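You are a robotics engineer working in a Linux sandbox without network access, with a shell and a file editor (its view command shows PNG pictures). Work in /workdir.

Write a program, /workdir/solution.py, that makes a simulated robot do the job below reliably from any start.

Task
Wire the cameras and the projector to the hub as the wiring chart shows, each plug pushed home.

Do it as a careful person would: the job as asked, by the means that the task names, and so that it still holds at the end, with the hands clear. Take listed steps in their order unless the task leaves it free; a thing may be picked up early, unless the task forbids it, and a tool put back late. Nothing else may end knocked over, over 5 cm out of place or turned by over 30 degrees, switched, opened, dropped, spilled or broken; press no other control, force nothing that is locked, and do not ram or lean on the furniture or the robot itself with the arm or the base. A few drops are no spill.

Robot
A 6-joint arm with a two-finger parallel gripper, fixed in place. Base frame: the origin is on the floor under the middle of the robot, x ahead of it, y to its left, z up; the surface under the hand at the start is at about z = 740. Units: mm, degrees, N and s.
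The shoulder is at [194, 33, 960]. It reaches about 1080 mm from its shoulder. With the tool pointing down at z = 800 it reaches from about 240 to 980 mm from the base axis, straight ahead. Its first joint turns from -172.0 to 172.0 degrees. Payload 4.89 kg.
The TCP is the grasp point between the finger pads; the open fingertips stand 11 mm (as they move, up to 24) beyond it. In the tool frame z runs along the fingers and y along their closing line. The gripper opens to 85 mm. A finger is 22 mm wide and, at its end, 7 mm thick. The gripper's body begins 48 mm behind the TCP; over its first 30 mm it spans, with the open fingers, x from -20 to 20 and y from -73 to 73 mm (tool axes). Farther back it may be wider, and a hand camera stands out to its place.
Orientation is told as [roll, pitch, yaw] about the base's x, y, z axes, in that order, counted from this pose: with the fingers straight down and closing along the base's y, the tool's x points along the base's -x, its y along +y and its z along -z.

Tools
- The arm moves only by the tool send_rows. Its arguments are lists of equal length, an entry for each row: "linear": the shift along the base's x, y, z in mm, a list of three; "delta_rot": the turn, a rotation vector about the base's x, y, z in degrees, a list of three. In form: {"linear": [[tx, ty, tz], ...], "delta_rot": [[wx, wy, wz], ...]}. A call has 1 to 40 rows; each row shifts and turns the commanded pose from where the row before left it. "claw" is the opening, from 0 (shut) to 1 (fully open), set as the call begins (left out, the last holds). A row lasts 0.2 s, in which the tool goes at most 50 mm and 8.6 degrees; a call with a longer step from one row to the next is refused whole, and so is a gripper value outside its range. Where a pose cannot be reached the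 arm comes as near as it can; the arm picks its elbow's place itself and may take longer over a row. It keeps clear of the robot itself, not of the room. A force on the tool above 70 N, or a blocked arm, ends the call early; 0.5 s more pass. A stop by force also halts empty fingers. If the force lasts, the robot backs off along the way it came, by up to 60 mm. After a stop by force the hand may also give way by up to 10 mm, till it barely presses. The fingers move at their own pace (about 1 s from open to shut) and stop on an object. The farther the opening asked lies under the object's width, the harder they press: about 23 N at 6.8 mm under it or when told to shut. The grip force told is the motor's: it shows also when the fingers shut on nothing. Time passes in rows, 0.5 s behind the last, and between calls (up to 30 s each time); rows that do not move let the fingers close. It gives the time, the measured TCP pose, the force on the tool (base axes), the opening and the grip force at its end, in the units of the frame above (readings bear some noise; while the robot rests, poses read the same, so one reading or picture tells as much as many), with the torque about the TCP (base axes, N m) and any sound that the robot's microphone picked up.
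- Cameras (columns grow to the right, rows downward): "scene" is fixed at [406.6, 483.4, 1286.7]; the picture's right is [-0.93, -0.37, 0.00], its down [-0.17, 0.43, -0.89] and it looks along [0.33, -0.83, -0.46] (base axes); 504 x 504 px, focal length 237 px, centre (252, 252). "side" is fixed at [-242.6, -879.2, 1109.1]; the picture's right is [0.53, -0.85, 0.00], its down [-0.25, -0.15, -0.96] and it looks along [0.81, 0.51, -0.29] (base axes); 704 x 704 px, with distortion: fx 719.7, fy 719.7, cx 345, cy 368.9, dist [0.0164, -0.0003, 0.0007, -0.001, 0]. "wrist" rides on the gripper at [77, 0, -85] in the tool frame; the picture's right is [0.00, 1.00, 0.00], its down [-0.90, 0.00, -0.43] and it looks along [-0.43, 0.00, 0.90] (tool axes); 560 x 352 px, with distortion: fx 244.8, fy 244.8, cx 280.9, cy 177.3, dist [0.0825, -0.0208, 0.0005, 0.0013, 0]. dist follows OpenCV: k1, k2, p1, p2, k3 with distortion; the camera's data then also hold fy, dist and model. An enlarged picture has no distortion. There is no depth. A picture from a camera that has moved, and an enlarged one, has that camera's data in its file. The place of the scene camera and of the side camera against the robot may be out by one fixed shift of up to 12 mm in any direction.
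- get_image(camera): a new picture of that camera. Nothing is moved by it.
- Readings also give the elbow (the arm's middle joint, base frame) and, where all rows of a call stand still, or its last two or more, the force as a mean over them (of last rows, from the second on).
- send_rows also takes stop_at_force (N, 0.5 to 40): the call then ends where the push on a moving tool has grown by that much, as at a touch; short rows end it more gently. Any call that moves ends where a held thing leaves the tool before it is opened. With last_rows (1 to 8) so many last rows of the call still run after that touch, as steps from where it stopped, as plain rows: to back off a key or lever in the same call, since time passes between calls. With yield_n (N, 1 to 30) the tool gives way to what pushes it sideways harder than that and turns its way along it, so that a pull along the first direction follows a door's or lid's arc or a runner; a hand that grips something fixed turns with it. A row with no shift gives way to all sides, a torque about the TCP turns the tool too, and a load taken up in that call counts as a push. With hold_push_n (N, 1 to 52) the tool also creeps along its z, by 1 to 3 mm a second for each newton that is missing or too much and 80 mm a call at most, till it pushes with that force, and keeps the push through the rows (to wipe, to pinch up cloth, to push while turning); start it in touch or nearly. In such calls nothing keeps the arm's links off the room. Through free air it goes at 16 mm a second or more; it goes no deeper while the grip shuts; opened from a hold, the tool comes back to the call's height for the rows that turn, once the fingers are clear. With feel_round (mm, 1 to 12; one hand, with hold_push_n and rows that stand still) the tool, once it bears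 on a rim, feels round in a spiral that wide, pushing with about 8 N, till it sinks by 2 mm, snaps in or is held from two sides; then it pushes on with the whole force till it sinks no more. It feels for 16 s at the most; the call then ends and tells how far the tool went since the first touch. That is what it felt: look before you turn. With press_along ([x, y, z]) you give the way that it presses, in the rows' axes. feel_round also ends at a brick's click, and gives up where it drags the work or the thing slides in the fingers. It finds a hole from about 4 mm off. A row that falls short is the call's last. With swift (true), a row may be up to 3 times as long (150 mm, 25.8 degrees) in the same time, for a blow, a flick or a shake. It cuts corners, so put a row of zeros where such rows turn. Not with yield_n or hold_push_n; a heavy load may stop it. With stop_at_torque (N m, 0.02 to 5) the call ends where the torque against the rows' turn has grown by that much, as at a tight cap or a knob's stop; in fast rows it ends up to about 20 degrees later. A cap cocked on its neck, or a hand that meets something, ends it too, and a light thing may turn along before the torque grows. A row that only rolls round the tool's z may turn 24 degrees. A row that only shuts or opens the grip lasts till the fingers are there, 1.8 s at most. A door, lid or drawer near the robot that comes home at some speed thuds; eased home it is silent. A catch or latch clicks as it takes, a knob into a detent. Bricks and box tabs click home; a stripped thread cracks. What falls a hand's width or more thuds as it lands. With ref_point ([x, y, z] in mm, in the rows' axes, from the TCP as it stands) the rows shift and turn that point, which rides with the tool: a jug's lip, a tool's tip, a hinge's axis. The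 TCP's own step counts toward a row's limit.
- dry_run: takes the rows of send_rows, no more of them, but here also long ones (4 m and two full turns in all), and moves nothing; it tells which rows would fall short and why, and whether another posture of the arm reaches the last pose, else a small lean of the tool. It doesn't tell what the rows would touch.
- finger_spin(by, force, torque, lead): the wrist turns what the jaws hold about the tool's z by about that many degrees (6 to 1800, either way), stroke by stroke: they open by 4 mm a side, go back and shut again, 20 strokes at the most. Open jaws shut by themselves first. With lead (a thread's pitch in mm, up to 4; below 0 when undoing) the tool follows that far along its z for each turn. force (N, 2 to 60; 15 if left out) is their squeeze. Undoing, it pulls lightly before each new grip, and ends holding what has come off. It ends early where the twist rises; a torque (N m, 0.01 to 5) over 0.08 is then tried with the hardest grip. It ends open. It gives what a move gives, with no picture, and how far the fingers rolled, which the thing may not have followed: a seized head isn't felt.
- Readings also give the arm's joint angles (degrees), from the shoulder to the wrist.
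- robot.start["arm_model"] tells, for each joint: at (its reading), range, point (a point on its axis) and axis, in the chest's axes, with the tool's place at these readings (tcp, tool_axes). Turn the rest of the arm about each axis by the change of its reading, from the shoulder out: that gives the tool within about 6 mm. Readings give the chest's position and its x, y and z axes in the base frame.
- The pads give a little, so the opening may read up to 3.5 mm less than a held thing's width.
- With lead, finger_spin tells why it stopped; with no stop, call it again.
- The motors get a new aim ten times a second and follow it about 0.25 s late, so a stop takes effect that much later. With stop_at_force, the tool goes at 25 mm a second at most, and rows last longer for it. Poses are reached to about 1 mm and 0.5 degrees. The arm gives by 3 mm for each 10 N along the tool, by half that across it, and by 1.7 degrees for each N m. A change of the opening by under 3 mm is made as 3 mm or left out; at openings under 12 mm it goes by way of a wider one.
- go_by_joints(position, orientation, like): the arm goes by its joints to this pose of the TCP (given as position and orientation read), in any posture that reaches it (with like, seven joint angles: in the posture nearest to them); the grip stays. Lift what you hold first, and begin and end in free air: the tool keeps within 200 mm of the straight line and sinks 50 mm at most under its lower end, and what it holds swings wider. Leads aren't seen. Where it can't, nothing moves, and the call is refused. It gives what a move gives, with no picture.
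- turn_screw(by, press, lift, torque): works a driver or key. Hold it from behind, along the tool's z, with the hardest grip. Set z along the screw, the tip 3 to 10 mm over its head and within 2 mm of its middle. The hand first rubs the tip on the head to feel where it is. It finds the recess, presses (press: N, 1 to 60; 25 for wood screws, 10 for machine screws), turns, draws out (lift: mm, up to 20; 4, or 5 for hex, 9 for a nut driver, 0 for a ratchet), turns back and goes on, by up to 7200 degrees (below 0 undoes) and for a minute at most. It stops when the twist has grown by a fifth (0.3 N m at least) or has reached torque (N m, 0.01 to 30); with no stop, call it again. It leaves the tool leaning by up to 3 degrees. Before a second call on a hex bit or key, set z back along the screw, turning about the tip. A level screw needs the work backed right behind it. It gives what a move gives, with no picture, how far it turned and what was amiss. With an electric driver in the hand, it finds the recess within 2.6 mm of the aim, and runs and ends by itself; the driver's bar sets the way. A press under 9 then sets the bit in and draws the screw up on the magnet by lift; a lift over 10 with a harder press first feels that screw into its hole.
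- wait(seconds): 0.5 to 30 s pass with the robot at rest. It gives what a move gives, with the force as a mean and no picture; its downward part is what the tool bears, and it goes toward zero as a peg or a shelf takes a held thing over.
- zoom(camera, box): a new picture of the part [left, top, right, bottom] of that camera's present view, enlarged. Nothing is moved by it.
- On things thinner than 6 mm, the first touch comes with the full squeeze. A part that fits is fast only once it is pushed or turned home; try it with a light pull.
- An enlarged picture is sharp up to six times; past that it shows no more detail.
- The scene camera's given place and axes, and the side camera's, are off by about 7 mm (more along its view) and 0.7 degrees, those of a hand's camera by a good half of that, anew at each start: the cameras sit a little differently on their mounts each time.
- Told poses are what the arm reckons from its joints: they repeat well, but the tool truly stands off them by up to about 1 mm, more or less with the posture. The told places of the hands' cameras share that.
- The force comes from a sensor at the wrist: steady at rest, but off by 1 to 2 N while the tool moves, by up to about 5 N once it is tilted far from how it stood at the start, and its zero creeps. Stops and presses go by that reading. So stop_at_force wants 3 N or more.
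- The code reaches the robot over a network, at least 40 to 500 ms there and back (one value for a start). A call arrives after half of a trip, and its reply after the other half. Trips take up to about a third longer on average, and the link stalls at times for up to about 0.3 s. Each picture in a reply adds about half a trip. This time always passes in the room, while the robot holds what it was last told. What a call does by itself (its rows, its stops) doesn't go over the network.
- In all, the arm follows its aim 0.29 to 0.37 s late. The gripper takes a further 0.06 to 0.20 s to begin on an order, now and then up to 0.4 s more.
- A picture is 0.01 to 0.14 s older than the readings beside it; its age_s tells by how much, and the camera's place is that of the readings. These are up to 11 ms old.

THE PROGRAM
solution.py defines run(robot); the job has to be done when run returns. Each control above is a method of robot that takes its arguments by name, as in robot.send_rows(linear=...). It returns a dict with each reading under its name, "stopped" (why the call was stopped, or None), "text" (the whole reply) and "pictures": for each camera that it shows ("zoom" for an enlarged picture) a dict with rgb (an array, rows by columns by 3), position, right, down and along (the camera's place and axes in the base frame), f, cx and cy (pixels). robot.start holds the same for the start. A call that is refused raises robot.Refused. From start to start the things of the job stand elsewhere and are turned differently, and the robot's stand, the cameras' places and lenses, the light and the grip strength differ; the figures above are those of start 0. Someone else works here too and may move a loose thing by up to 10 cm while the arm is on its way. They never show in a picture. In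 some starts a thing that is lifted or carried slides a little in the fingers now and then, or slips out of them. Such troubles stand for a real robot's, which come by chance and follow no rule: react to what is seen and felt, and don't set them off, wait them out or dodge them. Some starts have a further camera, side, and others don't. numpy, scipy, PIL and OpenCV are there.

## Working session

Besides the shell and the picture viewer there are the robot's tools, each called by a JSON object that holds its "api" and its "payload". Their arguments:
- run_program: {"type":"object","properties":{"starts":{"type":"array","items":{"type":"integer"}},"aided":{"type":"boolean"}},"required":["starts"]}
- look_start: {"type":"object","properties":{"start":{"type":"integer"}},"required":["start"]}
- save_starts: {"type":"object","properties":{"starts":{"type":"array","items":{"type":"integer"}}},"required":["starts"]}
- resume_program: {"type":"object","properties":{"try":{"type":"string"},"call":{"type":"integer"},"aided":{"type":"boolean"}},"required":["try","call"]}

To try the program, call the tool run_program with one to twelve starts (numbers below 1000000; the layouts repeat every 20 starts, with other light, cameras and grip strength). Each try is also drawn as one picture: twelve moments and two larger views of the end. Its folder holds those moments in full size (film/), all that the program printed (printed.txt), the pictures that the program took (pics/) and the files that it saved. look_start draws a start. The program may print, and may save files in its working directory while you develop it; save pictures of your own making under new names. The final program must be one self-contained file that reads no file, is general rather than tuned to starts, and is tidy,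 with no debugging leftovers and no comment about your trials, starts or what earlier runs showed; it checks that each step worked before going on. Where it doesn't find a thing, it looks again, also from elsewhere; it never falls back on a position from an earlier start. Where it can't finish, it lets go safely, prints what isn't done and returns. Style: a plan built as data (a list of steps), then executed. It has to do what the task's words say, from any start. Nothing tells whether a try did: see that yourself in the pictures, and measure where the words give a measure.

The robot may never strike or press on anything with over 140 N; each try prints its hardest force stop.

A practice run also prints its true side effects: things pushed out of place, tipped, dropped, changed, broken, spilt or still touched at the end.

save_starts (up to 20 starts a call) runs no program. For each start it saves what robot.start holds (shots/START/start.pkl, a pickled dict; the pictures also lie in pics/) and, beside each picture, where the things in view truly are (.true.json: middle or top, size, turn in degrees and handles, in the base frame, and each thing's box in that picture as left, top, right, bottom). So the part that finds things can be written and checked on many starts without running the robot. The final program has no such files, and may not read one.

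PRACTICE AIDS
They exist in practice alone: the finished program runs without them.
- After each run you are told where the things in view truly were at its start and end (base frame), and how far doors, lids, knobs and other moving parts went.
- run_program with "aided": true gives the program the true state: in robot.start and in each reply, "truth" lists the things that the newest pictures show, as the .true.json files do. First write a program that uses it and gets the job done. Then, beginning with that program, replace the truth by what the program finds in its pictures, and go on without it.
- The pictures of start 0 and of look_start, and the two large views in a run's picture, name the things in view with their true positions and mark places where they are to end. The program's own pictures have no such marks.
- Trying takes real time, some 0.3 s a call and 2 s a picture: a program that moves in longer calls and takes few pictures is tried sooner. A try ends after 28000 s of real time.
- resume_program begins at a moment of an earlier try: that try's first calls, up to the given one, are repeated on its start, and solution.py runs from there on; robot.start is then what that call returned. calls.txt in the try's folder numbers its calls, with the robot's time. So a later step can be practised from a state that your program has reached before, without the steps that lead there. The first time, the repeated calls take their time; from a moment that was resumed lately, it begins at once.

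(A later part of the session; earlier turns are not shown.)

```bash
cd /workdir; ls; ls runs | tail -30; wc -l dev/parts/*.py
```

```text
dev
pics
runs
shots
solution.py
start0
009_start9
010_start1
010_start2
010_start4
010_start9
011_start0
011_start2
012_start1
012_start2
012_start4
012_start9
013_start21
013_start22
013_start24
013_start29
013_start3
013_start5
015_start24
016_start46
016_start47
016_start48
016_start50
016_start51
016_start52
016_start53
016_start54
016_start55
016_start56
016_start57
016_start58
  164 dev/parts/10_head.py
  140 dev/parts/20_arm.py
  136 dev/parts/30_rig.py
  317 dev/parts/40_leads.py
   73 dev/parts/50_hand.py
   87 dev/parts/60_survey.py
  122 dev/parts/65_eyes.py
  340 dev/parts/70_bench.py
   38 dev/parts/80_plan.py
 1417 total
```

```bash
cd /workdir; cat dev/parts/10_head.py dev/parts/20_arm.py
```

```text
"""Wire the scan rig: plug six leads into the cameras, the projector and the hub.

The hand camera finds the rig, calibrates itself on the sockets and finds the plugs.
A plan of steps is then built from the wiring chart and carried out.
Units are mm, degrees and N; places are in the base frame unless said otherwise.
"""
from collections import namedtuple
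from dataclasses import dataclass, replace
from functools import lru_cache, partial

import cv2
import numpy as np
from scipy import ndimage
from scipy.optimize import least_squares
from scipy.spatial.transform import Rotation

# ---------------------------------------------------------------- the job

# The wiring chart: lead, device socket, hub socket.
CHART = [
    ("blue", "CAMERA A DATA", "HUB DATA A"),
    ("yellow", "CAMERA A SYNC", "HUB SYNC A"),
    ("white", "PROJECTOR VIDEO", "HUB VIDEO"),
    ("red", "PROJECTOR POWER", "HUB POWER"),
    ("green", "CAMERA B DATA", "HUB DATA B"),
    ("purple", "CAMERA B SYNC", "HUB SYNC B"),
]

# A kind of plug: its body's width and height, its metal tip's length, width and height.
Kind = namedtuple("Kind", "width height tip tip_width tip_height")
DATA, VIDEO = Kind(17, 11, 8.5, 12, 4.5), Kind(20, 12, 8.5, 14, 4.5)
POWER, SYNC = Kind(12, 12, 9, 5.5, 5.5), Kind(11, 11, 14, 3.5, 3.5)
KIND = {"blue": DATA, "green": DATA, "white": VIDEO, "red": POWER, "yellow": SYNC, "purple": SYNC}
BODY, SLEEVE, CORD, CORD_WIDTH = 28.0, 9.0, 380.0, 4.0

# The rig as it is built. Rig axes: x into the sockets, y along the rail to the left, z up.
SOCKET_Y = {
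    "CAMERA B SYNC": -134, "CAMERA B DATA": -96,
    "HUB SYNC B": 0, "HUB DATA B": 38, "HUB POWER": 76,
    "HUB VIDEO": 114, "HUB SYNC A": 152, "HUB DATA A": 190,
    "PROJECTOR POWER": 288, "PROJECTOR VIDEO": 332,
    "CAMERA A SYNC": 426, "CAMERA A DATA": 464,
}
ENDS = {lead: (device, hub) for lead, device, hub in CHART}
SOCKET_LEAD = {name: lead for lead, ends in ENDS.items() for name in ends}
SOCKET_KIND = {name: KIND[lead] for name, lead in SOCKET_LEAD.items()}
# Housings: right end, left end, depth.
HOUSINGS = [(-153, -77, 56), (-30, 220, 66), (256, 364, 76), (407, 483, 56)]
SOCKET_HEIGHT, HOUSING_HEIGHT = 45.0, 78.0
RIG_MIDDLE = 165.0
TABLE_Z = 740.0

# ---------------------------------------------------------------- geometry

UP = np.array([0.0, 0.0, 1.0])
TOOL_DOWN = np.diag([-1.0, 1.0, -1.0])


class Trouble(Exception):
    """A step did not work out."""


def wrap(angle):
    return (angle + 180.0) % 360.0 - 180.0


def heading(yaw):
    return np.array([np.cos(np.radians(yaw)), np.sin(np.radians(yaw)), 0.0])


def yaw_of(vector):
    return float(np.degrees(np.arctan2(vector[1], vector[0])))


def unit(vector):
    return vector / max(np.linalg.norm(vector), 1e-9)


def lattice(*spans):
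    """All combinations of the values in the spans, as points."""
    return np.stack(np.meshgrid(*spans, indexing="ij"), -1).reshape(-1, len(spans))


def turned(roll, pitch, yaw):
    return Rotation.from_euler("xyz", [roll, pitch, yaw], degrees=True).as_matrix()


class View:
    """A picture with its camera. `mount` corrects the told camera: shift and turn in its own axes."""

    def __init__(self, picture, mount=None):
        self.picture = picture
        self.rgb = np.ascontiguousarray(picture["rgb"])
        self.size = np.array(self.rgb.shape[1::-1])
        self.focal = np.array([picture["f"], picture.get("fy", picture["f"])], float)
        self.centre = np.array([picture["cx"], picture["cy"]], float) - 0.5
        self.dist = np.array(picture.get("dist", np.zeros(5)), float)
        self.origin = np.array(picture["position"], float)
        self.axes = np.array([picture["right"], picture["down"], picture["along"]], float)
        if mount is not None:
            self.origin = self.origin + mount[:3] @ self.axes
            self.axes = Rotation.from_rotvec(mount[3:], degrees=True).as_matrix() @ self.axes

    def project(self, points):
        """Pixels of points; what lies behind or far beside the camera lands outside the picture."""
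        local = (np.asarray(points, float) - self.origin) @ self.axes.T
        depth = np.maximum(local[..., 2], 1e-3)
        x, y = local[..., 0] / depth, local[..., 1] / depth
        k1, k2, p1, p2, k3 = self.dist
        r2 = np.minimum(x * x + y * y, 3.0)
        gain = 1 + r2 * (k1 + r2 * (k2 + r2 * k3))
        x, y = np.clip(x, -9, 9), np.clip(y, -9, 9)
        u = x * gain + 2 * p1 * x * y + p2 * (r2 + 2 * x * x)
        v = y * gain + 2 * p2 * x * y + p1 * (r2 + 2 * y * y)
        return np.stack([u, v], -1) * self.focal + self.centre

    def rays(self, pixels):
        flat = ((np.asarray(pixels, float) - self.centre) / self.focal).reshape(-1, 1, 2)
        flat = cv2.undistortPoints(flat, np.eye(3), self.dist).reshape(-1, 2)
        return np.c_[flat, np.ones(len(flat))] @ self.axes

    def on_plane(self, pixels, point, normal=UP):
        rays = self.rays(pixels)
        return self.origin + rays * ((point - self.origin) @ normal / (rays @ normal))[:, None]

    def sample(self, image, points, how=cv2.INTER_LINEAR):
        """The values of an image of this view at a grid of points; 0 outside the picture."""
        pixels = self.project(points).astype(np.float32)
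        return cv2.remap(image, pixels[..., 0], pixels[..., 1], how)

    def free_of_hand(self):
        """1 where the open hand does not show in a picture of the hand camera, else 0."""
        u, v = np.meshgrid(*((np.arange(n) - c) / f for n, c, f in zip(self.size, self.centre, self.focal)))
        side = np.abs(u)
        finger = (v > 0.13) & (side > 0.33) & (v > 0.85 * (side - 0.45))
        return (~(finger | (v > 0.62))).astype(np.float32)


@dataclass
class Rig:
    """Where the rig stands: the hub's rightmost socket and the way into the sockets."""
    origin: np.ndarray
    yaw: float

    @property
    def axes(self):
        return turned(0, 0, self.yaw)

    @property
    def table(self):
        return self.origin[2] - SOCKET_HEIGHT

    def to_base(self, points):
        return self.origin + np.asarray(points, float) @ self.axes.T

    def from_base(self, points):
        return (np.asarray(points, float) - self.origin) @ self.axes

    def above_table(self, x, y, height):
        return self.to_base([x, y, height - SOCKET_HEIGHT])

    def socket(self, name):
        return self.to_base([0, SOCKET_Y[name], 0])


# ---------------------------------------------------------------- the arm

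# A pose of the tool. The yaw is not wrapped, so that it tells how far the wrist is wound.
# At no roll and pitch the fingers point down and the camera looks along the yaw.
Pose = namedtuple("Pose", "position yaw pitch roll", defaults=(0.0, 0.0))
NEUTRAL = Pose(np.zeros(3), 0.0)

# How far the arm stretches from shoulder to wrist, and where the wrist is from the TCP.
ARM_LENGTH, WRIST_BACK, WRIST_UP = 790.0, 100.0, 242.0
FINGER_REACH = 24.0
FULL_OPENING = 85.0
TRAVEL, CARRY, CREEP = 45.0, 20.0, 3.0  # mm in a row


def tool_axes(pose):
    return turned(pose.roll, pose.pitch, pose.yaw) @ TOOL_DOWN


class Arm:
    """Moves the tool to poses and takes pictures with the hand camera."""

    def __init__(self, robot):
        self.robot = robot
        self.reply = robot.start
        self.mount = np.zeros(6)
        model = robot.start["arm_model"]
        chest = np.array(robot.start["chest position"], float)
        self.pivot = chest + model["point"][0]
        self.offset = float((np.array(model["tcp"]) - model["point"][0]) @ model["axis"][1])
        self.wrist_range = model["range"][-1]
        self.aim = self.pose

    @property
    def pose(self):
        """The measured pose."""
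        roll, pitch, yaw = self.reply["orientation"]
        winding = self.reply["joint angles"][0] - self.reply["joint angles"][-1]
        return Pose(np.array(self.reply["position"], float), winding + wrap(yaw - winding), pitch, roll)

    @property
    def force(self):
        return np.array(self.reply["contact_force"], float)

    @property
    def opening(self):
        return self.reply["grip_width"]

    def wound(self, position, yaw):
        """The nearest yaw that the wrist can take at that place."""
        out = (position - self.pivot)[:2]
        shoulder = yaw_of(out) - np.degrees(np.arcsin(min(1.0, self.offset / np.linalg.norm(out))))
        low, high = self.wrist_range
        return float(shoulder - np.clip(wrap(shoulder - yaw), low + 4, high - 4))

    def within_reach(self, position):
        """The position, lowered as far as is needed for the arm to get there with the fingers down."""
        out = np.sqrt(max(np.sum((position - self.pivot)[:2] ** 2) - self.offset ** 2, 0.0)) - WRIST_BACK
        ceiling = self.pivot[2] - WRIST_UP + np.sqrt(max(ARM_LENGTH ** 2 - out ** 2, 0.0))
        return np.r_[position[:2], min(position[2], ceiling)]

    def move(self, *poses, step=TRAVEL, opening=None, guard=None):
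        """Goes through the poses. Returns False if it was stopped, as by a push of `guard` N."""
        rows, last = [], self.aim
        for pose in poses:
            start, end = (np.r_[p.position, p.yaw, p.pitch, p.roll] for p in (last, pose))
            turn = np.abs(end - start)[3:].sum() / (8.0 if step >= TRAVEL else 5.0)
            count = int(np.ceil(max(np.linalg.norm((end - start)[:3]) / step, turn, 1)))
            rows += [Pose(row[:3], *row[3:]) for row in np.linspace(start, end, count + 1)[1:]]
            last = pose
        options = {}
        if opening is not None:
            options["claw"] = float(np.clip(opening / FULL_OPENING, 0, 1))
        if guard is not None:
            options["stop_at_force"] = guard
        for first in range(0, len(rows), 40):
            chunk = [self.aim] + rows[first:first + 40]
            pairs = list(zip(chunk, chunk[1:]))
            turns = [Rotation.from_matrix(tool_axes(b) @ tool_axes(a).T) for a, b in pairs]
            self.reply = self.robot.send_rows(
                linear=[(b.position - a.position).tolist() for a, b in pairs],
                delta_rot=[turn.as_rotvec(degrees=True).tolist() for turn in turns], **options)
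            self.aim = chunk[-1]
            short = np.linalg.norm(self.pose.position - self.aim.position) > 16 or abs(self.pose.yaw - self.aim.yaw) > 4
            if self.reply["stopped"] or short:
                self.aim = self.pose
                return False
        return True

    def go(self, *poses, **options):
        """A move that has to get there."""
        if not self.move(*poses, **options):
            raise Trouble(self.reply["stopped"] or "the arm fell short")

    def shifted(self, shift):
        return self.aim._replace(position=self.aim.position + shift)

    def settle(self, pose, run_up):
        """Comes to a pose by a short run-up, and takes out what the arm misses it by when it comes that way."""
        aim = pose
        for _ in range(3):
            self.go(aim._replace(position=aim.position - run_up), aim, step=CREEP)
            self.rest()
            miss = pose.position - self.pose.position
            if np.linalg.norm(np.cross(miss, run_up)) < 0.35 * np.linalg.norm(run_up):
                break
            aim = aim._replace(position=aim.position + np.clip(miss, -2, 2))

    def rest(self):
        self.reply = self.robot.wait(seconds=0.5)

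    def grip(self, opening):
        """Opens or shuts the fingers and waits for them."""
        self.move(self.aim, opening=opening)
        self.rest()

    def look(self, box=None):
        """A picture of the hand camera, or of a part of it."""
        for _ in range(4):
            if box is None:
                picture = self.robot.get_image(camera="wrist")["pictures"]["wrist"]
            else:
                picture = self.robot.zoom(camera="wrist", box=[int(round(edge)) for edge in box])["pictures"]["zoom"]
            overexposed = np.mean(picture["rgb"][..., 1] >= 253) > 0.15
            if not overexposed:
                break
        return View(picture, self.mount)

    def look_at(self, point, width):
        """An enlarged picture, `width` mm across, of a point in sight of the hand camera."""
        start = self.robot.start
        before, now = turned(*start["orientation"]) @ TOOL_DOWN, tool_axes(self.pose)
        camera = View(start["pictures"]["wrist"], self.mount)
        as_at_start = np.array(start["position"]) + before @ now.T @ (point - self.pose.position)
        depth = (as_at_start - camera.origin) @ camera.axes[2]
        half = np.clip(camera.focal[0] * width / depth, camera.size[0] / 6, camera.size[0]) / 2
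        half = half * camera.size / camera.size[0]
        middle = np.clip(camera.project(as_at_start), half, camera.size - half)
        return self.look([*(middle - half), *(middle + half)])
```

```bash
cd /workdir; cat dev/parts/70_bench.py
```

```text
# ---------------------------------------------------------------- handling the leads

CARRY_HEIGHT = 100.0
CORD_PULL, HOME_PUSH = 5.0, 38.0
SEATED_GAP = 1.2
TIP_OVER = 60.0
# Offsets (left, up) at which a socket is tried.
PROBES = [(0, 0.2), (0, 1.0), (0, -1.0), (0, 0), (0.9, 0), (-0.9, 0), (0, 2.2), (0, -2.2)]

# A place to lay a plug, and how good it is.
Spot = namedtuple("Spot", "place score")


class Bench:
    """The work at the rig."""

    def __init__(self, robot):
        self.arm = Arm(robot)
        self.rig = None
        self.scout = None
        self.way_back = []
        self.troubles = 0  # since the last plug went home
        self.moves = 0  # of the lead in work, since then

    # ---- taking and letting go

    def has_room(self, grasp):
        return clearance(self.rig, grasp.pose, grasp.opening, self.scout.filled) > 2.5

    def least_crowded(self, grasps, measure):
        """The first of the grasps that no cord is in the way of or, the more has failed, one that brushes cords."""
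        best, least = None, min(0.01 * 4 ** self.troubles, 0.5)
        for grasp in filter(self.has_room, grasps):
            share = measure(grasp)
            if share < 0.002:
                return grasp
            if share < least:
                best, least = grasp, share
        return best

    def take(self, grasp):
        """Goes down along the fingers and shuts them. Returns the table's height as they felt it."""
        arm, table = self.arm, self.rig.table
        along = tool_axes(grasp.pose)[:, 2]

        def short_by(distance):
            return grasp.pose._replace(position=grasp.pose.position - distance * along)

        def left():
            arm.rest()
            return (grasp.pose.position - arm.pose.position) @ along

        arm.go(short_by((grasp.pose.position[2] - arm.aim.position[2]) / along[2]), opening=grasp.opening)
        arm.move(short_by(3.0), guard=6.0)
        if left() > 6.5:
            raise Trouble("something is in the fingers' way")
        if hand_points(grasp.pose, grasp.opening)[:, 2].min() > table + 1.5:
            arm.go(grasp.pose)
        elif not arm.move(short_by(-3.0), step=0.7, guard=4.0):
            arm.go(short_by(left() + (1.0 if grasp.width > CORD_WIDTH else 0.0)))
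            felt = hand_points(arm.aim, grasp.opening)[:, 2].min() - 1.0
            table = felt if abs(felt - table) < 1.5 else table
        arm.grip(0.0)
        if not 0.4 * grasp.width < arm.opening < grasp.width + 2.0:
            raise Trouble(f"the fingers shut to {arm.opening:.1f} mm instead of {grasp.width:.0f} mm")
        self.way_back = [arm.aim._replace(position=arm.aim.position - along)]
        return table

    def pick(self, plug, grasp):
        """Takes a plug. Returns it as it is held, or None if it is not held squarely by its narrow sides."""
        plug = replace(plug, front=plug.front + (self.take(grasp) - self.rig.table) * UP)
        held = plug.carried(self.arm.pose, NEUTRAL)
        if abs(self.arm.opening - plug.kind.width) > 1.2:
            return None
        return Plug(plug.lead, held.front * [1, 0, 1], 0.0, held.pitch, 0.0 if plug.is_flat else held.roll)

    def carry(self, *poses):
        """Moves what is held through the poses, without pulling hard on its cord."""
        arm = self.arm
        unloaded = arm.force
        for pose in poses:
            pose = pose._replace(position=arm.within_reach(pose.position))
            self.way_back.append(arm.aim)
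            for _ in range(3):
                arrived = arm.move(pose, step=CARRY, guard=CORD_PULL)
                if not arrived:
                    arm.rest()
                if arm.opening < 1.0:
                    raise Trouble("the lead has slipped out of the fingers")
                if arrived or np.linalg.norm(arm.force - unloaded) > CORD_PULL - 1.5:
                    break
            if not arrived:
                raise Trouble("the lead is caught, or the arm cannot get there")

    def let_go(self):
        """Opens the fingers a little and draws them out."""
        arm = self.arm
        self.way_back = []
        arm.grip(min(max(arm.opening + 7.0, 13.0), FULL_OPENING))
        arm.move(arm.shifted(-50 * tool_axes(arm.aim)[:, 2]), guard=8.0)

    def put_back(self):
        """After a trouble: takes what is still held back to where it came from, and lets go."""
        for pose in self.way_back[::-1]:
            if self.arm.opening > 1.0:
                self.arm.move(pose, step=CARRY, guard=CORD_PULL + 3)
        self.let_go()

    # ---- moving a lead about

    def tether(self, lead):
        """Where the cord leaves the lead's seated plug, or None if both ends are loose."""
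        names = [name for name in self.scout.filled if SOCKET_LEAD[name] == lead]
        return self.scout.seated(names[0]).to_base([-BODY - SLEEVE, 0, 0]) if names else None

    def free_spot(self, lead, anchor, near, far, favoured):
        """The place on the table with most room, about between `near` and `far` from an anchor."""
        table = self.scout.table
        distance = np.linalg.norm((table.places - anchor)[..., :2], axis=-1)
        score = np.minimum(table.room(lead), 60.0) - 0.4 * np.maximum(near - distance, 0) - np.maximum(distance - far, 0)
        score -= 0.06 * np.linalg.norm(table.places - favoured, axis=-1)
        return Spot(table.places[np.unravel_index(score.argmax(), score.shape)], score.max())

    def landing(self, name):
        """Where to lay the other end of a loose lead when one end goes into this socket."""
        lead = SOCKET_LEAD[name]
        side = np.sign(np.mean([SOCKET_Y[end] for end in ENDS[lead]]) - SOCKET_Y[name])
        favoured = self.rig.above_table(-200, SOCKET_Y[name] + 260 * side, 0)
        return self.free_spot(lead, self.rig.socket(name), 260, 350, favoured)

    def rising(self):
        """The pose at carrying height straight over the hand's present place."""
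        return Pose(np.r_[self.arm.aim.position[:2], self.rig.table + CARRY_HEIGHT], self.arm.aim.yaw)

    def lifted_way(self, spot, goal, hanging=CORD):
        """The way to a goal on which a loose lead is lifted clear, and laid out from a spot toward the goal."""
        start, onward = self.rising(), unit((goal.position - spot) * [1, 1, 0])
        course = goal.yaw + wrap(yaw_of(onward) - goal.yaw)
        top = np.r_[(spot + 30 * onward)[:2], self.rig.table + hanging + 75]
        return [start, Pose(np.r_[(0.6 * start.position + 0.4 * top)[:2], top[2]], (start.yaw + course) / 2),
                Pose(top, course), Pose(top - 50 * UP, course),
                Pose(0.4 * top + 0.6 * goal.position + 45 * UP, course), goal]

    def tethered_way(self, tether, goal):
        """The way to a goal on which the slack of a lead that is plugged in at one end stays off the table."""
        rig, start = self.rig, self.rising()
        way = [start]
        for share in (0.25, 0.5, 0.75):
            place = start.position + share * (goal.position - start.position)
            x, y, _ = rig.from_base(place)
            height = np.sqrt(max(270 ** 2 - np.sum((place - tether)[:2] ** 2), 0))
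            way.append(Pose(rig.above_table(min(x, -100), y, np.clip(height, CARRY_HEIGHT, 200)),
                            start.yaw + share * (goal.yaw - start.yaw)))
        return way + [goal]

    def lay_out(self, lead, length, on_edge=False):
        """Lays a lead so that a loose plug lies free and flat. The lead is held `length` mm from that plug."""
        arm, rig, here = self.arm, self.rig, self.arm.aim.position
        tether = self.tether(lead)
        if tether is None:
            spot = self.free_spot(lead, here, 60, 240, rig.above_table(-210, rig.from_base(here)[1], 0)).place
            place = self.free_spot(lead, spot, 220 - length, 300 - length, here).place
            yaw = yaw_of(place - spot)
        else:
            side = np.sign(rig.from_base(here)[1] - rig.from_base(tether)[1]) * (-1 if on_edge and self.moves else 1)
            spot = self.free_spot(lead, tether, 250, 310, tether + rig.axes @ [-170, 500 * side, 0]).place
            yaw = yaw_of(spot - tether)
            x, y, z = rig.from_base(spot - (length + BODY / 2 if length else 0.0) * heading(yaw))
            place = rig.to_base([min(x, -85.0), y, z])
        self.moves += 1
        # A plug on its edge is tipped over toward the rig, as the hand leans away from it.
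        roll = -TIP_OVER * np.sign(wrap(yaw - rig.yaw)) if on_edge else 0.0
        end = Pose(np.r_[place[:2], rig.table], arm.wound(place, yaw), 0.0, roll)
        end = end._replace(position=end.position + UP * (rig.table + 2.0 - hand_points(end, 22.0)[:, 2].min()))
        goal = Pose(np.r_[place[:2], rig.table + CARRY_HEIGHT + 20], end.yaw)
        self.carry(*(self.lifted_way(spot, goal, CORD - length) if tether is None else self.tethered_way(tether, goal)))
        if on_edge:
            arm.go(goal._replace(roll=roll))
        arm.move(end, guard=CORD_PULL)
        self.let_go()

    def cord_holds(self, lead, rough):
        """Places on the cord, the best first, as (length to the loose plug, point, yaw toward that plug)."""
        points, yaws = self.scout.table.cord(lead)
        tether, holds = self.tether(lead), []
        if rough is not None:
            trail = follow(points, yaws, rough.to_base([-BODY - SLEEVE, 0, 0]), rough.yaw + 180)
            holds = [(length + SLEEVE, point, way + 180) for length, point, way in trail]
        elif tether is not None:
            trail = follow(points, yaws, tether, self.rig.yaw + 180)
            holds = [(CORD - length, point, way) for length, point, way in trail]
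        wanted = (35, 70, 120)[(self.moves + self.troubles) % 3]
        holds = sorted((hold for hold in holds if 20 < hold[0] < CORD / 2), key=lambda hold: abs(hold[0] - wanted))
        far_out = [tether is None or np.linalg.norm(point - tether) > 130 for point in points]
        return holds + [(CORD / 2, point, yaw) for point, yaw in zip(points[far_out], yaws[far_out])]

    def pull_out(self, lead, rough):
        """Frees a plug that cannot be taken where it lies, by moving the lead by its cord."""
        arm, rig, scout, looked = self.arm, self.rig, self.scout, []
        for length, point, yaw in self.cord_holds(lead, rough):
            if len(looked) == 4 or any(np.linalg.norm(point - other) < 25 for other in looked):
                continue
            grasp = cord_grasp(rig, point, arm.wound(point, yaw))
            if not self.least_crowded([grasp], partial(cord_crowding, scout.table, lead)):
                continue
            looked.append(point)
            close = TableMap(rig, [scout.from_above(point, grasp.pose.yaw)])
            nearest = sorted(zip(*close.cord(lead)), key=lambda entry: np.linalg.norm(entry[0] - point))[:8]
            grasps = [cord_grasp(rig, place, arm.wound(place, yaw + wrap(2 * (way - yaw)) / 2)) for place, way in nearest]
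            grasp = self.least_crowded(grasps, partial(cord_crowding, close, lead))
            if grasp:
                self.take(grasp)
                return self.lay_out(lead, length)
        raise Trouble("it cannot be taken anywhere")

    # ---- plugging in

    def bring(self, held, name):
        """Carries the held plug to just in front of its socket."""
        rig, tether = self.rig, self.tether(held.lead)
        front = Pose(rig.above_table(-100.0, SOCKET_Y[name], CARRY_HEIGHT), self.arm.wound(rig.socket(name), rig.yaw))
        way = self.lifted_way(self.landing(name).place, front) if tether is None else self.tethered_way(tether, front)
        before = pose_for(held, replace(self.scout.seated(name, held.kind.tip + 8), roll=held.roll), front.yaw)
        self.carry(*way, before._replace(position=before.position + rig.axes @ [-10, 0, 25]), before)

    def insert(self, held, name):
        """Puts the held plug into the socket before it and pushes it home."""
        arm, rig, tip, inward = self.arm, self.rig, held.kind.tip, self.rig.axes[:, 0]
        arm.rest()
        held, view = self.scout.in_hand(held)
        socket, seen = replace(self.scout.seated(name), roll=held.roll), find_socket(view, rig, name, 2.5)
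        if seen is not None:
            socket = replace(socket, front=seen)
        for offset in PROBES:
            arm.settle(pose_for(held, socket.nudged(np.r_[-2.5 - tip, offset, 0, 0, 0]), arm.aim.yaw), 3.0 * inward)
            arm.move(arm.shifted(7.0 * inward), step=1.5, guard=14.0)
            arm.rest()
            depth = rig.from_base(held.carried(NEUTRAL, arm.pose).front)[0] + tip
            if depth > 1.7:
                self.push_home(tip - depth)
                self.scout.filled[name] = held.roll
                return
        raise Trouble(f"the plug does not enter {name}")

    def push_home(self, distance):
        """Pushes the held plug on by a distance and firmly against the housing, and lets go."""
        arm = self.arm
        self.way_back = []
        arm.move(arm.shifted((distance + 9.0) * self.rig.axes[:, 0]), step=2.0, guard=HOME_PUSH)
        arm.rest()
        arm.go(arm.aim._replace(position=arm.pose.position - 0.5 * self.rig.axes[:, 0]))
        self.let_go()

    def secure(self, name):
        """Sees that a plug is home, and pushes it again if it stands out."""
        scout = self.scout
        for _ in range(3):
            gap = scout.gap(name)
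            if gap is None:
                scout.filled.pop(name, None)
                raise Trouble(f"there is no plug in {name}")
            scout.filled.setdefault(name, 0.0)
            if gap < SEATED_GAP:
                return
            plug = scout.seated(name, gap)
            self.take(next(plug_grasps(self.rig, plug, self.arm.aim.yaw))._replace(opening=plug.kind.width + 7.0))
            self.push_home(gap)
        raise Trouble(f"the plug in {name} does not go home")

    def loose_ends(self, lead, wanted):
        """Pairs loose plugs with the wanted sockets, the best first: that leaves the cord untwisted and has room."""
        free = sorted(set(ENDS[lead]) - set(self.scout.filled), key=SOCKET_Y.get)
        seen = self.scout.table.plugs(lead)
        plugs, spare = seen[:len(free)], seen[len(free):len(free) + 1]
        if len(plugs) == 2:
            left = heading(plugs[0].yaw + 90) + heading(plugs[1].yaw + 90)
            plugs.sort(key=lambda plug: plug.middle @ left)
        pairs = list(zip(plugs, free))
        untwisted = sorted((pair for pair in pairs if pair[1] in wanted), key=lambda pair: -self.landing(pair[1]).score)
        return untwisted + [(plug, wanted[0]) for plug in [plug for plug, name in pairs if name not in wanted] + spare]

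    def plug_in(self, lead, wanted):
        """Plugs in one loose end of a lead or, if none can be taken well, moves it to where it can be."""
        scout = self.scout
        scout.survey((0, 50, -50)[self.troubles % 3])
        ends = self.loose_ends(lead, wanted)
        if self.troubles % 2:
            ends[:2] = ends[:2][::-1]
        for rough, name in ends if self.troubles % 4 != 3 else []:
            plug, sights = scout.inspect(rough)
            grasps = plug_grasps(self.rig, plug, self.arm.wound(plug.middle, plug.yaw)) if plug else []
            grasp = self.least_crowded(grasps, partial(crowding, sights))
            if not grasp:
                continue
            held = self.pick(plug, grasp)
            if held is None:
                return self.lay_out(lead, 0.0, plug.is_flat)
            self.bring(held, name)
            self.insert(held, name)
            self.secure(name)
            self.troubles = self.moves = 0
            return
        self.pull_out(lead, ends[0][0] if ends else None)

    # ---- the steps of the plan

    def find_rig(self):
        self.rig = locate_rig(self.arm)
        self.scout = Scout(self.arm, self.rig)

    def connect(self, *sockets):
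        """Fills one or both sockets of a lead."""
        lead = SOCKET_LEAD[sockets[0]]
        self.troubles = self.moves = 0
        while wanted := [name for name in sockets if name not in self.scout.filled]:
            if self.troubles + self.moves >= 8:
                raise Trouble(f"the {lead} lead could not be plugged in")
            try:
                self.plug_in(lead, wanted)
            except Trouble as trouble:
                print(f"{lead} lead: {trouble}")
                self.troubles += 1
                self.put_back()

    def confirm(self, name):
        """Looks at a socket once more, and fills it if its plug is not there."""
        try:
            return self.secure(name)
        except Trouble as trouble:
            if name in self.scout.filled:
                raise
            print(trouble)
        self.connect(name)

    def withdraw(self):
        """Takes the open hand up and away from the rig."""
        position = self.rig.above_table(-170, RIG_MIDDLE, 300)
        self.scout.fly(Pose(position, self.arm.wound(position, self.rig.yaw)), FULL_OPENING)
```

```bash
cd /workdir; cat dev/parts/65_eyes.py dev/parts/80_plan.py dev/parts/50_hand.py dev/x_debug.py dev/sum.sh dev/build.sh
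```

```text
# ---------------------------------------------------------------- looking at the work

OVERVIEW_BOX = [120, 5, 440, 206]
OVERVIEW_YS = (-50, 190, 430)
FLY_HEIGHT = 150.0


class Scout:
    """Takes the hand camera about the rig, and tells where the leads are."""

    def __init__(self, arm, rig):
        self.arm, self.rig = arm, rig
        self.filled = {}  # for each socket with a plug in it, that plug's roll
        self.table = None
        self.table_colour = None
        self.backdrop = None

    def seated(self, name, out=0.0):
        """The plug of a socket, standing out of it by so much."""
        front = self.rig.to_base([-out, SOCKET_Y[name], 0])
        return Plug(SOCKET_LEAD[name], front, self.rig.yaw, 0.0, self.filled.get(name, 0.0))

    def fly(self, pose, opening):
        """Takes the empty hand up, across and down to a pose."""
        arm, level = self.arm, self.rig.table + FLY_HEIGHT
        start = arm.shifted(UP * max(0.0, level - arm.aim.position[2]))
        end = pose._replace(position=pose.position + UP * max(0.0, level - pose.position[2]))
        arm.go(start, end, pose, opening=opening)
        arm.rest()

    def sight(self, view):
        """The view with the labels of its pixels, in which only loose things count as leads."""
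        labels = label_pixels(view, self.table_colour)
        if self.backdrop is not None:
            pixels = np.argwhere(np.isin(labels, [LABEL["white"], LABEL["yellow"]]))
            if len(pixels):
                behind = self.table.values_at(self.backdrop, view.on_plane(pixels[:, ::-1], self.rig.table * UP))
                labels[tuple(pixels[labels[tuple(pixels.T)] == behind].T)] = OTHER
        for name in self.filled:
            corners = self.seated(name).to_base(lattice([-BODY - 3, 3], [-13, 13], [-7, 7]))
            cv2.fillConvexPoly(labels, hull_of(view, corners).astype(np.int32), OTHER)
        return view, labels

    def survey(self, aside=0.0):
        """Maps the table in front of the rig; `aside` shifts the points of view along the rail."""
        arm, views = self.arm, []
        here = self.rig.from_base(arm.aim.position)[1]
        for y in OVERVIEW_YS[::1 if here < OVERVIEW_YS[1] else -1]:
            position = arm.within_reach(self.rig.above_table(-120, y + aside, 330))
            self.fly(Pose(position, arm.wound(position, self.rig.yaw), 8.0), FULL_OPENING)
            views.append(arm.look(OVERVIEW_BOX))
        self.table_colour = np.median([table_colour(view) for view in views], axis=0)
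        if self.backdrop is None:
            self.table = TableMap(self.rig, [self.sight(view) for view in views])
            self.backdrop = self.table.backdrop()
        self.table = TableMap(self.rig, [self.sight(view) for view in views])

    def from_above(self, point, yaw):
        """A sight from straight over a point of the table."""
        position = np.r_[(point + 70 * heading(yaw))[:2], self.rig.table + 140]
        self.fly(Pose(position, yaw), 32.0)
        return self.sight(self.arm.look_at(point, 150.0))

    def inspect(self, rough):
        """Looks at a loose plug from above and from behind. Returns it, or None, and both sights."""
        arm, rig = self.arm, self.rig
        yaw = arm.wound(rough.middle, rough.yaw)
        sights = [self.from_above(rough.middle, yaw)]
        near = TableMap(rig, sights).plugs(rough.lead)
        if not near:
            return None, sights
        rough = min(near, key=lambda plug: np.linalg.norm(plug.middle - rough.middle))
        hover = Pose(rough.middle - 10 * heading(yaw) + 105 * UP, yaw)
        while clearance(rig, hover, 32.0) < 8 and hover.position[2] < arm.aim.position[2]:
            hover = hover._replace(position=hover.position + 5 * UP)
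        arm.go(hover._replace(position=np.r_[hover.position[:2], arm.aim.position[2]]), hover)
        arm.rest()
        sights.append(self.sight(arm.look_at(rough.middle, 120.0)))
        toward_camera = sights[0][0].origin - rough.middle
        plug, share = None, 0.55
        for rise, roll in lattice([0, 7, 15, 25, 36], [0, 90, 35, -35]):
            guess = replace(rough, front=rough.front + toward_camera * rise / toward_camera[2], roll=rough.roll + roll)
            plug, share = max((plug, share), fit_plug(sights, guess, [5, 5, 4, 10, 8, 12]), key=lambda fit: fit[1])
            if share > 0.9:
                break
        return plug and self.settled(plug), sights

    def settled(self, plug):
        """The plug, set exactly on the table if it lies there as nearly as can be told."""
        lying = lying_plug(self.rig, plug.lead, plug.middle, plug.yaw, 90.0 * plug.on_edge)
        if abs(plug.pitch) < 3.5 and abs(plug.tilt) < 6 and plug.middle[2] < lying.middle[2] + 1.6:
            plug = replace(lying, roll=lying.roll if plug.is_flat else plug.roll)
        return plug if plug.is_flat else replace(plug, roll=wrap(4 * plug.roll) / 4)

    def in_hand(self, held):
        """Looks at the held plug. Returns it as it now sits in the fingers, and the view."""
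        pose = self.arm.pose
        expected = held.carried(NEUTRAL, pose)
        view = self.arm.look_at(expected.to_base([-5, 0, 0]), 96.0)
        doubt = [2.0, 0.4, 0.5, 1.0, 3.0, 1.0 if held.is_flat else 4.0]
        plug, share = fit_plug([(view, None)], expected, doubt, lit_image, body_ends)
        if share < 0.8 or np.linalg.norm(plug.front - expected.front) > 3.5:
            raise Trouble("the plug has slid in the fingers")
        return plug.carried(pose, NEUTRAL), view

    def gap(self, name):
        """How far the plug stands out of its socket, or None if it is not there."""
        arm, rig = self.arm, self.rig
        for back, aside, height in ((20, 0, 125), (0, 20, 135), (35, -20, 135)):
            position = rig.above_table(-back, SOCKET_Y[name] + aside, height)
            self.fly(Pose(position, arm.wound(position, rig.yaw)), 60.0)
            view = arm.look_at(self.seated(name).middle, 80.0)
            labels = label_pixels(view, self.table_colour)
            for out in (1.5, 6.0, 11.0):
                guess = self.seated(name, out)
                plug, share = fit_plug([(view, None)], guess, [4, 1, 0.1, 2, 1, 1 if guess.is_flat else 15], lit_image)
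                top = plug.to_base(lattice(np.linspace(-22, -6, 9), [-3, 0, 3], [plug.kind.height / 2]))[:, None]
                if share > 0.7 and np.mean(view.sample(labels, top, cv2.INTER_NEAREST) == LABEL[plug.lead]) > 0.5:
                    return -rig.from_base(plug.front)[0]
        return None


# ---------------------------------------------------------------- the plan

Step = namedtuple("Step", "action sockets", defaults=((),))


def build_plan():
    """The steps of the job.

    A lead that is plugged in at both ends lies in a loop over the table in front of its sockets, so the leads
    under that loop have to be gone before. Yellow and green each lie under the other's loop: yellow is first
    taken away by its hub end, and finished once green is done.
    """
    camera_end, hub_end = ENDS["yellow"]
    order = [ENDS["red"], ENDS["white"], (hub_end,), ENDS["purple"], ENDS["green"], (camera_end,), ENDS["blue"]]
    return [Step(Bench.find_rig),
            *(Step(Bench.connect, sockets) for sockets in order),
            *(Step(Bench.confirm, (name,)) for name in reversed(SOCKET_Y)),
            Step(Bench.withdraw)]


def run(robot):
    bench, open_sockets = Bench(robot), set(SOCKET_Y)
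    for step in build_plan():
        try:
            step.action(bench, *step.sockets)
            if step.action is Bench.confirm:
                open_sockets -= set(step.sockets)
        except (Trouble, robot.Refused) as trouble:
            print(trouble)
            bench.put_back()
            if bench.rig is None:
                break
    if open_sockets:
        print("Not done: no plug is home in " + ", ".join(name for name in SOCKET_Y if name in open_sockets))
    else:
        print("Done: all twelve plugs are home.")


# ---------------------------------------------------------------- room for the hand

# A way to take hold: the tool's pose, the opening on the way down, the width of what is taken.
Grasp = namedtuple("Grasp", "pose opening width")

PAD_HALF, PAD_THICK = 11.0, 7.0
CHART_X = 85.0


def hand_points(pose, opening):
    """Points over the outside of the hand and its camera."""
    half = opening / 2
    z, thick, wide = np.array([
        (-160, 45, 45), (-102, 37, 50), (-83, 18, 67), (-50, 18, 65), (-22, 14, half + 30), (-9, PAD_HALF, half + 24),
        (16, PAD_HALF, half + 14), (20, PAD_HALF, half + PAD_THICK), (FINGER_REACH, PAD_HALF, half + PAD_THICK)]).T
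    points = lattice([-1, 0, 1], np.linspace(-1, 1, 7), np.arange(-160, FINGER_REACH + 1, 4))
    points[:, 0] *= np.interp(points[:, 2], z, thick)
    points[:, 1] *= np.interp(points[:, 2], z, wide)
    fittings = lattice([-53, 66, 82, 98], [-17, 0, 17], [-120, -100, -83])
    return pose.position + np.vstack([points, fittings]) @ tool_axes(pose).T


def clearance(rig, pose, opening, filled=()):
    """How far the hand stays from the rig, from the chart behind it and from plugs in sockets."""
    boxes = [([0, right, 0], [depth, left, HOUSING_HEIGHT + 4]) for right, left, depth in HOUSINGS]
    boxes.append(([-7, HOUSINGS[0][0] - 30, 0], [CHART_X, HOUSINGS[-1][1] + 30, 13]))
    boxes.append(([CHART_X, HOUSINGS[0][0], 0], [300, HOUSINGS[-1][1], 300]))
    boxes += [([-BODY - SLEEVE, SOCKET_Y[name] - 10, SOCKET_HEIGHT - 6], [0, SOCKET_Y[name] + 10, SOCKET_HEIGHT + 6])
              for name in filled]
    points = rig.from_base(hand_points(pose, opening)) + SOCKET_HEIGHT * UP
    return min(np.linalg.norm(points - np.clip(points, low, high), axis=1).min() for low, high in boxes)


def lowered(rig, pose, opening, height):
    """The pose drawn back along the fingers until they stay at least that high over the table."""
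    along = tool_axes(pose)[:, 2]
    lack = max(0.0, rig.table + height - hand_points(pose, opening)[:, 2].min())
    return pose._replace(position=pose.position + along * lack / along[2])


def crowding(sights, grasp):
    """The share of the fingers' way down that every sight shows taken up by one and the same lead."""
    aside = np.arange(grasp.width / 2 + 1.5, grasp.opening / 2 + PAD_THICK + 0.6, 1.0)
    points = lattice(np.arange(-PAD_HALF, PAD_HALF + 1), np.r_[-aside, aside], FINGER_REACH - np.arange(1, 45, 1.5))
    points = grasp.pose.position + points @ tool_axes(grasp.pose).T
    seen = np.array([view.sample(labels, points[:, None], cv2.INTER_NEAREST) for view, labels in sights])
    return float(((seen[0] > OTHER) & (seen == seen[0]).all(0)).mean())


def plug_grasps(rig, plug, yaw):
    """Yields ways to take a plug by its sides, the best first."""
    pose = Pose(None, yaw, float(np.clip(plug.pitch, -25, 25)), float(np.clip(plug.tilt, -25, 25)))
    width, depth = plug.kind[:2][::-1 if plug.on_edge else 1]
    askew = np.radians(abs(plug.tilt - pose.roll))
    width = width * np.cos(askew) + depth * np.sin(askew)
    for height, back, play in lattice([0.7, 4.8 if plug.is_flat else 3.0], [16.5, 20, 24], [10, 5]):
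        position = plug.to_base([-back, 0, 0]) - tool_axes(pose)[:, 2] * (FINGER_REACH - depth / 2)
        yield Grasp(lowered(rig, pose._replace(position=position), width + play, height), width + play, width)


def cord_grasp(rig, point, yaw):
    return Grasp(Pose(np.r_[point[:2], rig.table + FINGER_REACH], yaw), 14.0, CORD_WIDTH)


def cord_crowding(table, lead, grasp):
    """The share of the fingers' place on the map that leads take up, but for this cord running between them."""
    half = grasp.opening / 2 + PAD_THICK + 1
    local = lattice(np.arange(-PAD_HALF - 1, PAD_HALF + 2), np.arange(-half, half + 1), [0])
    labels = table.values_at(table.labels, grasp.pose.position + local @ tool_axes(grasp.pose).T)
    wanted = (labels == LABEL[lead]) & (np.abs(local[:, 1]) < grasp.opening / 2 - 1)
    return float(((labels > OTHER) & ~wanted).mean()) if 50 < wanted.sum() < 190 else 1.0


# ======== debugging (not part of the final file)
import pickle, time as _time
_st={'n':0,'bench':None}
def _r(a,n=1): return np.round(np.asarray(a,float),n).tolist()
def _pl(p,rig=True):
    if p is None: return 'None'
    R=_st['bench'].rig
    if rig: return '%s(%s y%.0f p%.1f r%.1f)'%(p.lead,_r(R.from_base(p.middle)+[0,0,45]),wrap(p.yaw-R.yaw),p.pitch,p.roll)
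    return '%s(%s y%.1f p%.1f r%.1f)'%(p.lead,_r(p.front,2),p.yaw,p.pitch,p.roll)
_log=open('log.txt','w')
def D(*a):
    b=_st['bench']; print('[%d %.0fs]'%(_st['n'],b.arm.reply['time_s'] if b else 0),*a,file=_log,flush=True)
class _Spy:
    def __init__(s,r): s._r=r; s.start=r.start; s.Refused=r.Refused
    def __getattr__(s,k):
        f=getattr(s._r,k)
        def g(**kw):
            r=f(**kw); _st['n']+=1; b=_st['bench']
            if b is not None and b.rig is not None and k in('send_rows','wait') and (_st.get('v') or r['stopped']):
                R=b.rig; print('     .',_st['n'],k[:4],_r(R.from_base(r['position'])+[0,0,45],2),_r(np.array(r['orientation'])-[0,0,R.yaw]),'F',_r(np.array(r['contact_force'])@R.axes),'w',r['grip_width'],(r['stopped'] or '')[:110],file=_log,flush=True)
            t=r.get('text','')
            for line in t.split('\n'):
                if any(w in line.lower() for w in('sound','click','thud','heard')): D('TEXT',line)
            return r
        return g
def _wrap(cls,name,show,verbose=False):
    if not hasattr(cls,name): return
    f=getattr(cls,name)
    def g(self,*a,**k):
        old=_st.get('v'); _st['v']=verbose or old
        try: r=f(self,*a,**k)
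        except Trouble as e:
            D(name,'TROUBLE',e); raise
        finally: _st['v']=old
        t=show(self,a,r)
        if t is not None: D(name,t)
        return r
    setattr(cls,name,g)
_PAL=np.array([[0,0,0],[120,140,160],[50,50,50]]+[{'blue':[0,0,255],'green':[0,200,0],'white':[255,255,255],'red':[255,0,0],'yellow':[255,220,0],'purple':[190,0,255]}[k] for k in KIND],np.uint8)
def _survey(b,a,r):
    cv2.imwrite('map_%04d.png'%_st['n'],_PAL[b.table.labels][:,:,::-1]); return ''
def _xy(p): return _r(_st['bench'].rig.from_base(p)+[0,0,45],0)
def _g(r):
    R=_st['bench'].rig
    return 'None' if r is None else '%s y%.0f p%.0f r%.0f open %.0f'%(_r(R.from_base(r.pose.position)+[0,0,45]),r.pose.yaw-R.yaw,r.pose.pitch,r.pose.roll,r.opening)
_wrap(Scout,'survey',_survey)
_wrap(Bench,'find_rig',lambda b,a,r:(pickle.dump(dict(origin=b.rig.origin,yaw=b.rig.yaw,mount=b.arm.mount),open('rig.pkl','wb')),'%s %.2f %s'%(_r(b.rig.origin),b.rig.yaw,_r(b.arm.mount,2)))[1])
_wrap(Bench,'loose_ends',lambda b,a,r:' '.join(_pl(p)+'>'+n for p,n in r))
_wrap(Scout,'inspect',lambda b,a,r:_pl(r[0]))
_wrap(Bench,'least_crowded',lambda b,a,r:None if (r is None and a[1].func is cord_crowding) else _g(r)+(' crowd %.3f'%a[1](r) if r else ''))
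_wrap(Bench,'take',lambda b,a,r:'%s felt %.2f w %.1f'%(_g(a[0]),r-b.rig.table,b.arm.opening))
_wrap(Bench,'pick',lambda b,a,r:_pl(r,False))
_wrap(Scout,'in_hand',lambda b,a,r:_pl(r[0],False))
_wrap(Bench,'lifted_way',lambda b,a,r:'%s room %.0f'%(_xy(a[0]),b.scout.table.values_at(b.scout.table.room(_st['lead']),a[0])))
_pi=Bench.plug_in
def _pi2(b,lead,w):
    _st['lead']=lead; return _pi(b,lead,w)
Bench.plug_in=_pi2
_wrap(Bench,'lay_out',lambda b,a,r:'RELOCATED %s at %s'%(a,_xy(b.arm.aim.position)))
_wrap(Bench,'pull_out',lambda b,a,r:None)
_wrap(Bench,'bring',lambda b,a,r:'F %s'%_r(b.arm.force@b.rig.axes))
_wrap(Bench,'insert',lambda b,a,r:a[1],True)
_wrap(Bench,'put_back',lambda b,a,r:'')
_wrap(Scout,'gap',lambda b,a,r:'%s %s'%(a[0],None if r is None else round(r,2)))
_fp,_fs=fit_plug,find_socket
def fit_plug(S,g,*a,**k):
    r=_fp(S,g,*a,**k); print('     fit',_pl(r[0]),'%.2f'%r[1],file=_log)
    if len(S)==1:
        v=S[0][0]; im=v.rgb.copy(); pts,_=plug_outline(v,r[0])
        if len(a)>2: pts=pts[a[2](pts)]
        for u in v.project(r[0].to_base(pts)): cv2.circle(im,tuple(np.round(u*8).astype(int)),8,(255,0,255),-1,cv2.LINE_AA,3)
        cv2.imwrite('fit_%04d.png'%_st['n'],im[:,:,::-1])
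    return r
def find_socket(v,rig,name,*a):
    r=_fs(v,rig,name,*a)
    if _st['bench'].rig is not None: D('socket',name,None if r is None else _r(rig.from_base(r)[1:]-[SOCKET_Y[name],0],2))
    return r
_init=Bench.__init__
def _i(self,robot):
    _init(self,_Spy(robot)); _st['bench']=self
Bench.__init__=_i
_wd=Bench.withdraw
def _wd2(b):
    b.scout.survey(); _wd(b)
Bench.withdraw=_wd2
#!/bin/bash
# sum.sh run...  : short account of each run
cd /workdir
for r in "$@"; do echo "== $r snaps $(grep -c 'heard: snap' runs/$r/log.txt) gaps $(grep '\] gap' runs/$r/log.txt | tail -12 | awk '{printf "%s ", $NF}')"
grep -v '^     ' runs/$r/log.txt | grep -E 'TROUBLE|RELOC|None|TEXT|crowd 0.0[0-9]*[1-9]' | grep -v 'heard: snap' | grep -vE 'pull_out TROUBLE (the|some)' | cut -c1-125
grep -E '^     \. ' runs/$r/log.txt | grep stopped | grep -v -E ' 2[34]\.[0-9]+\] ' | grep -v -E 'F \[-(1[3-9]|[2-5][0-9])' | cut -c5-110 | head -${K:-6}
done
#!/bin/bash
cd /workdir; cat dev/parts/*.py "$@" > solution.py; python3 -c "import ast;ast.parse(open('solution.py').read())"
```

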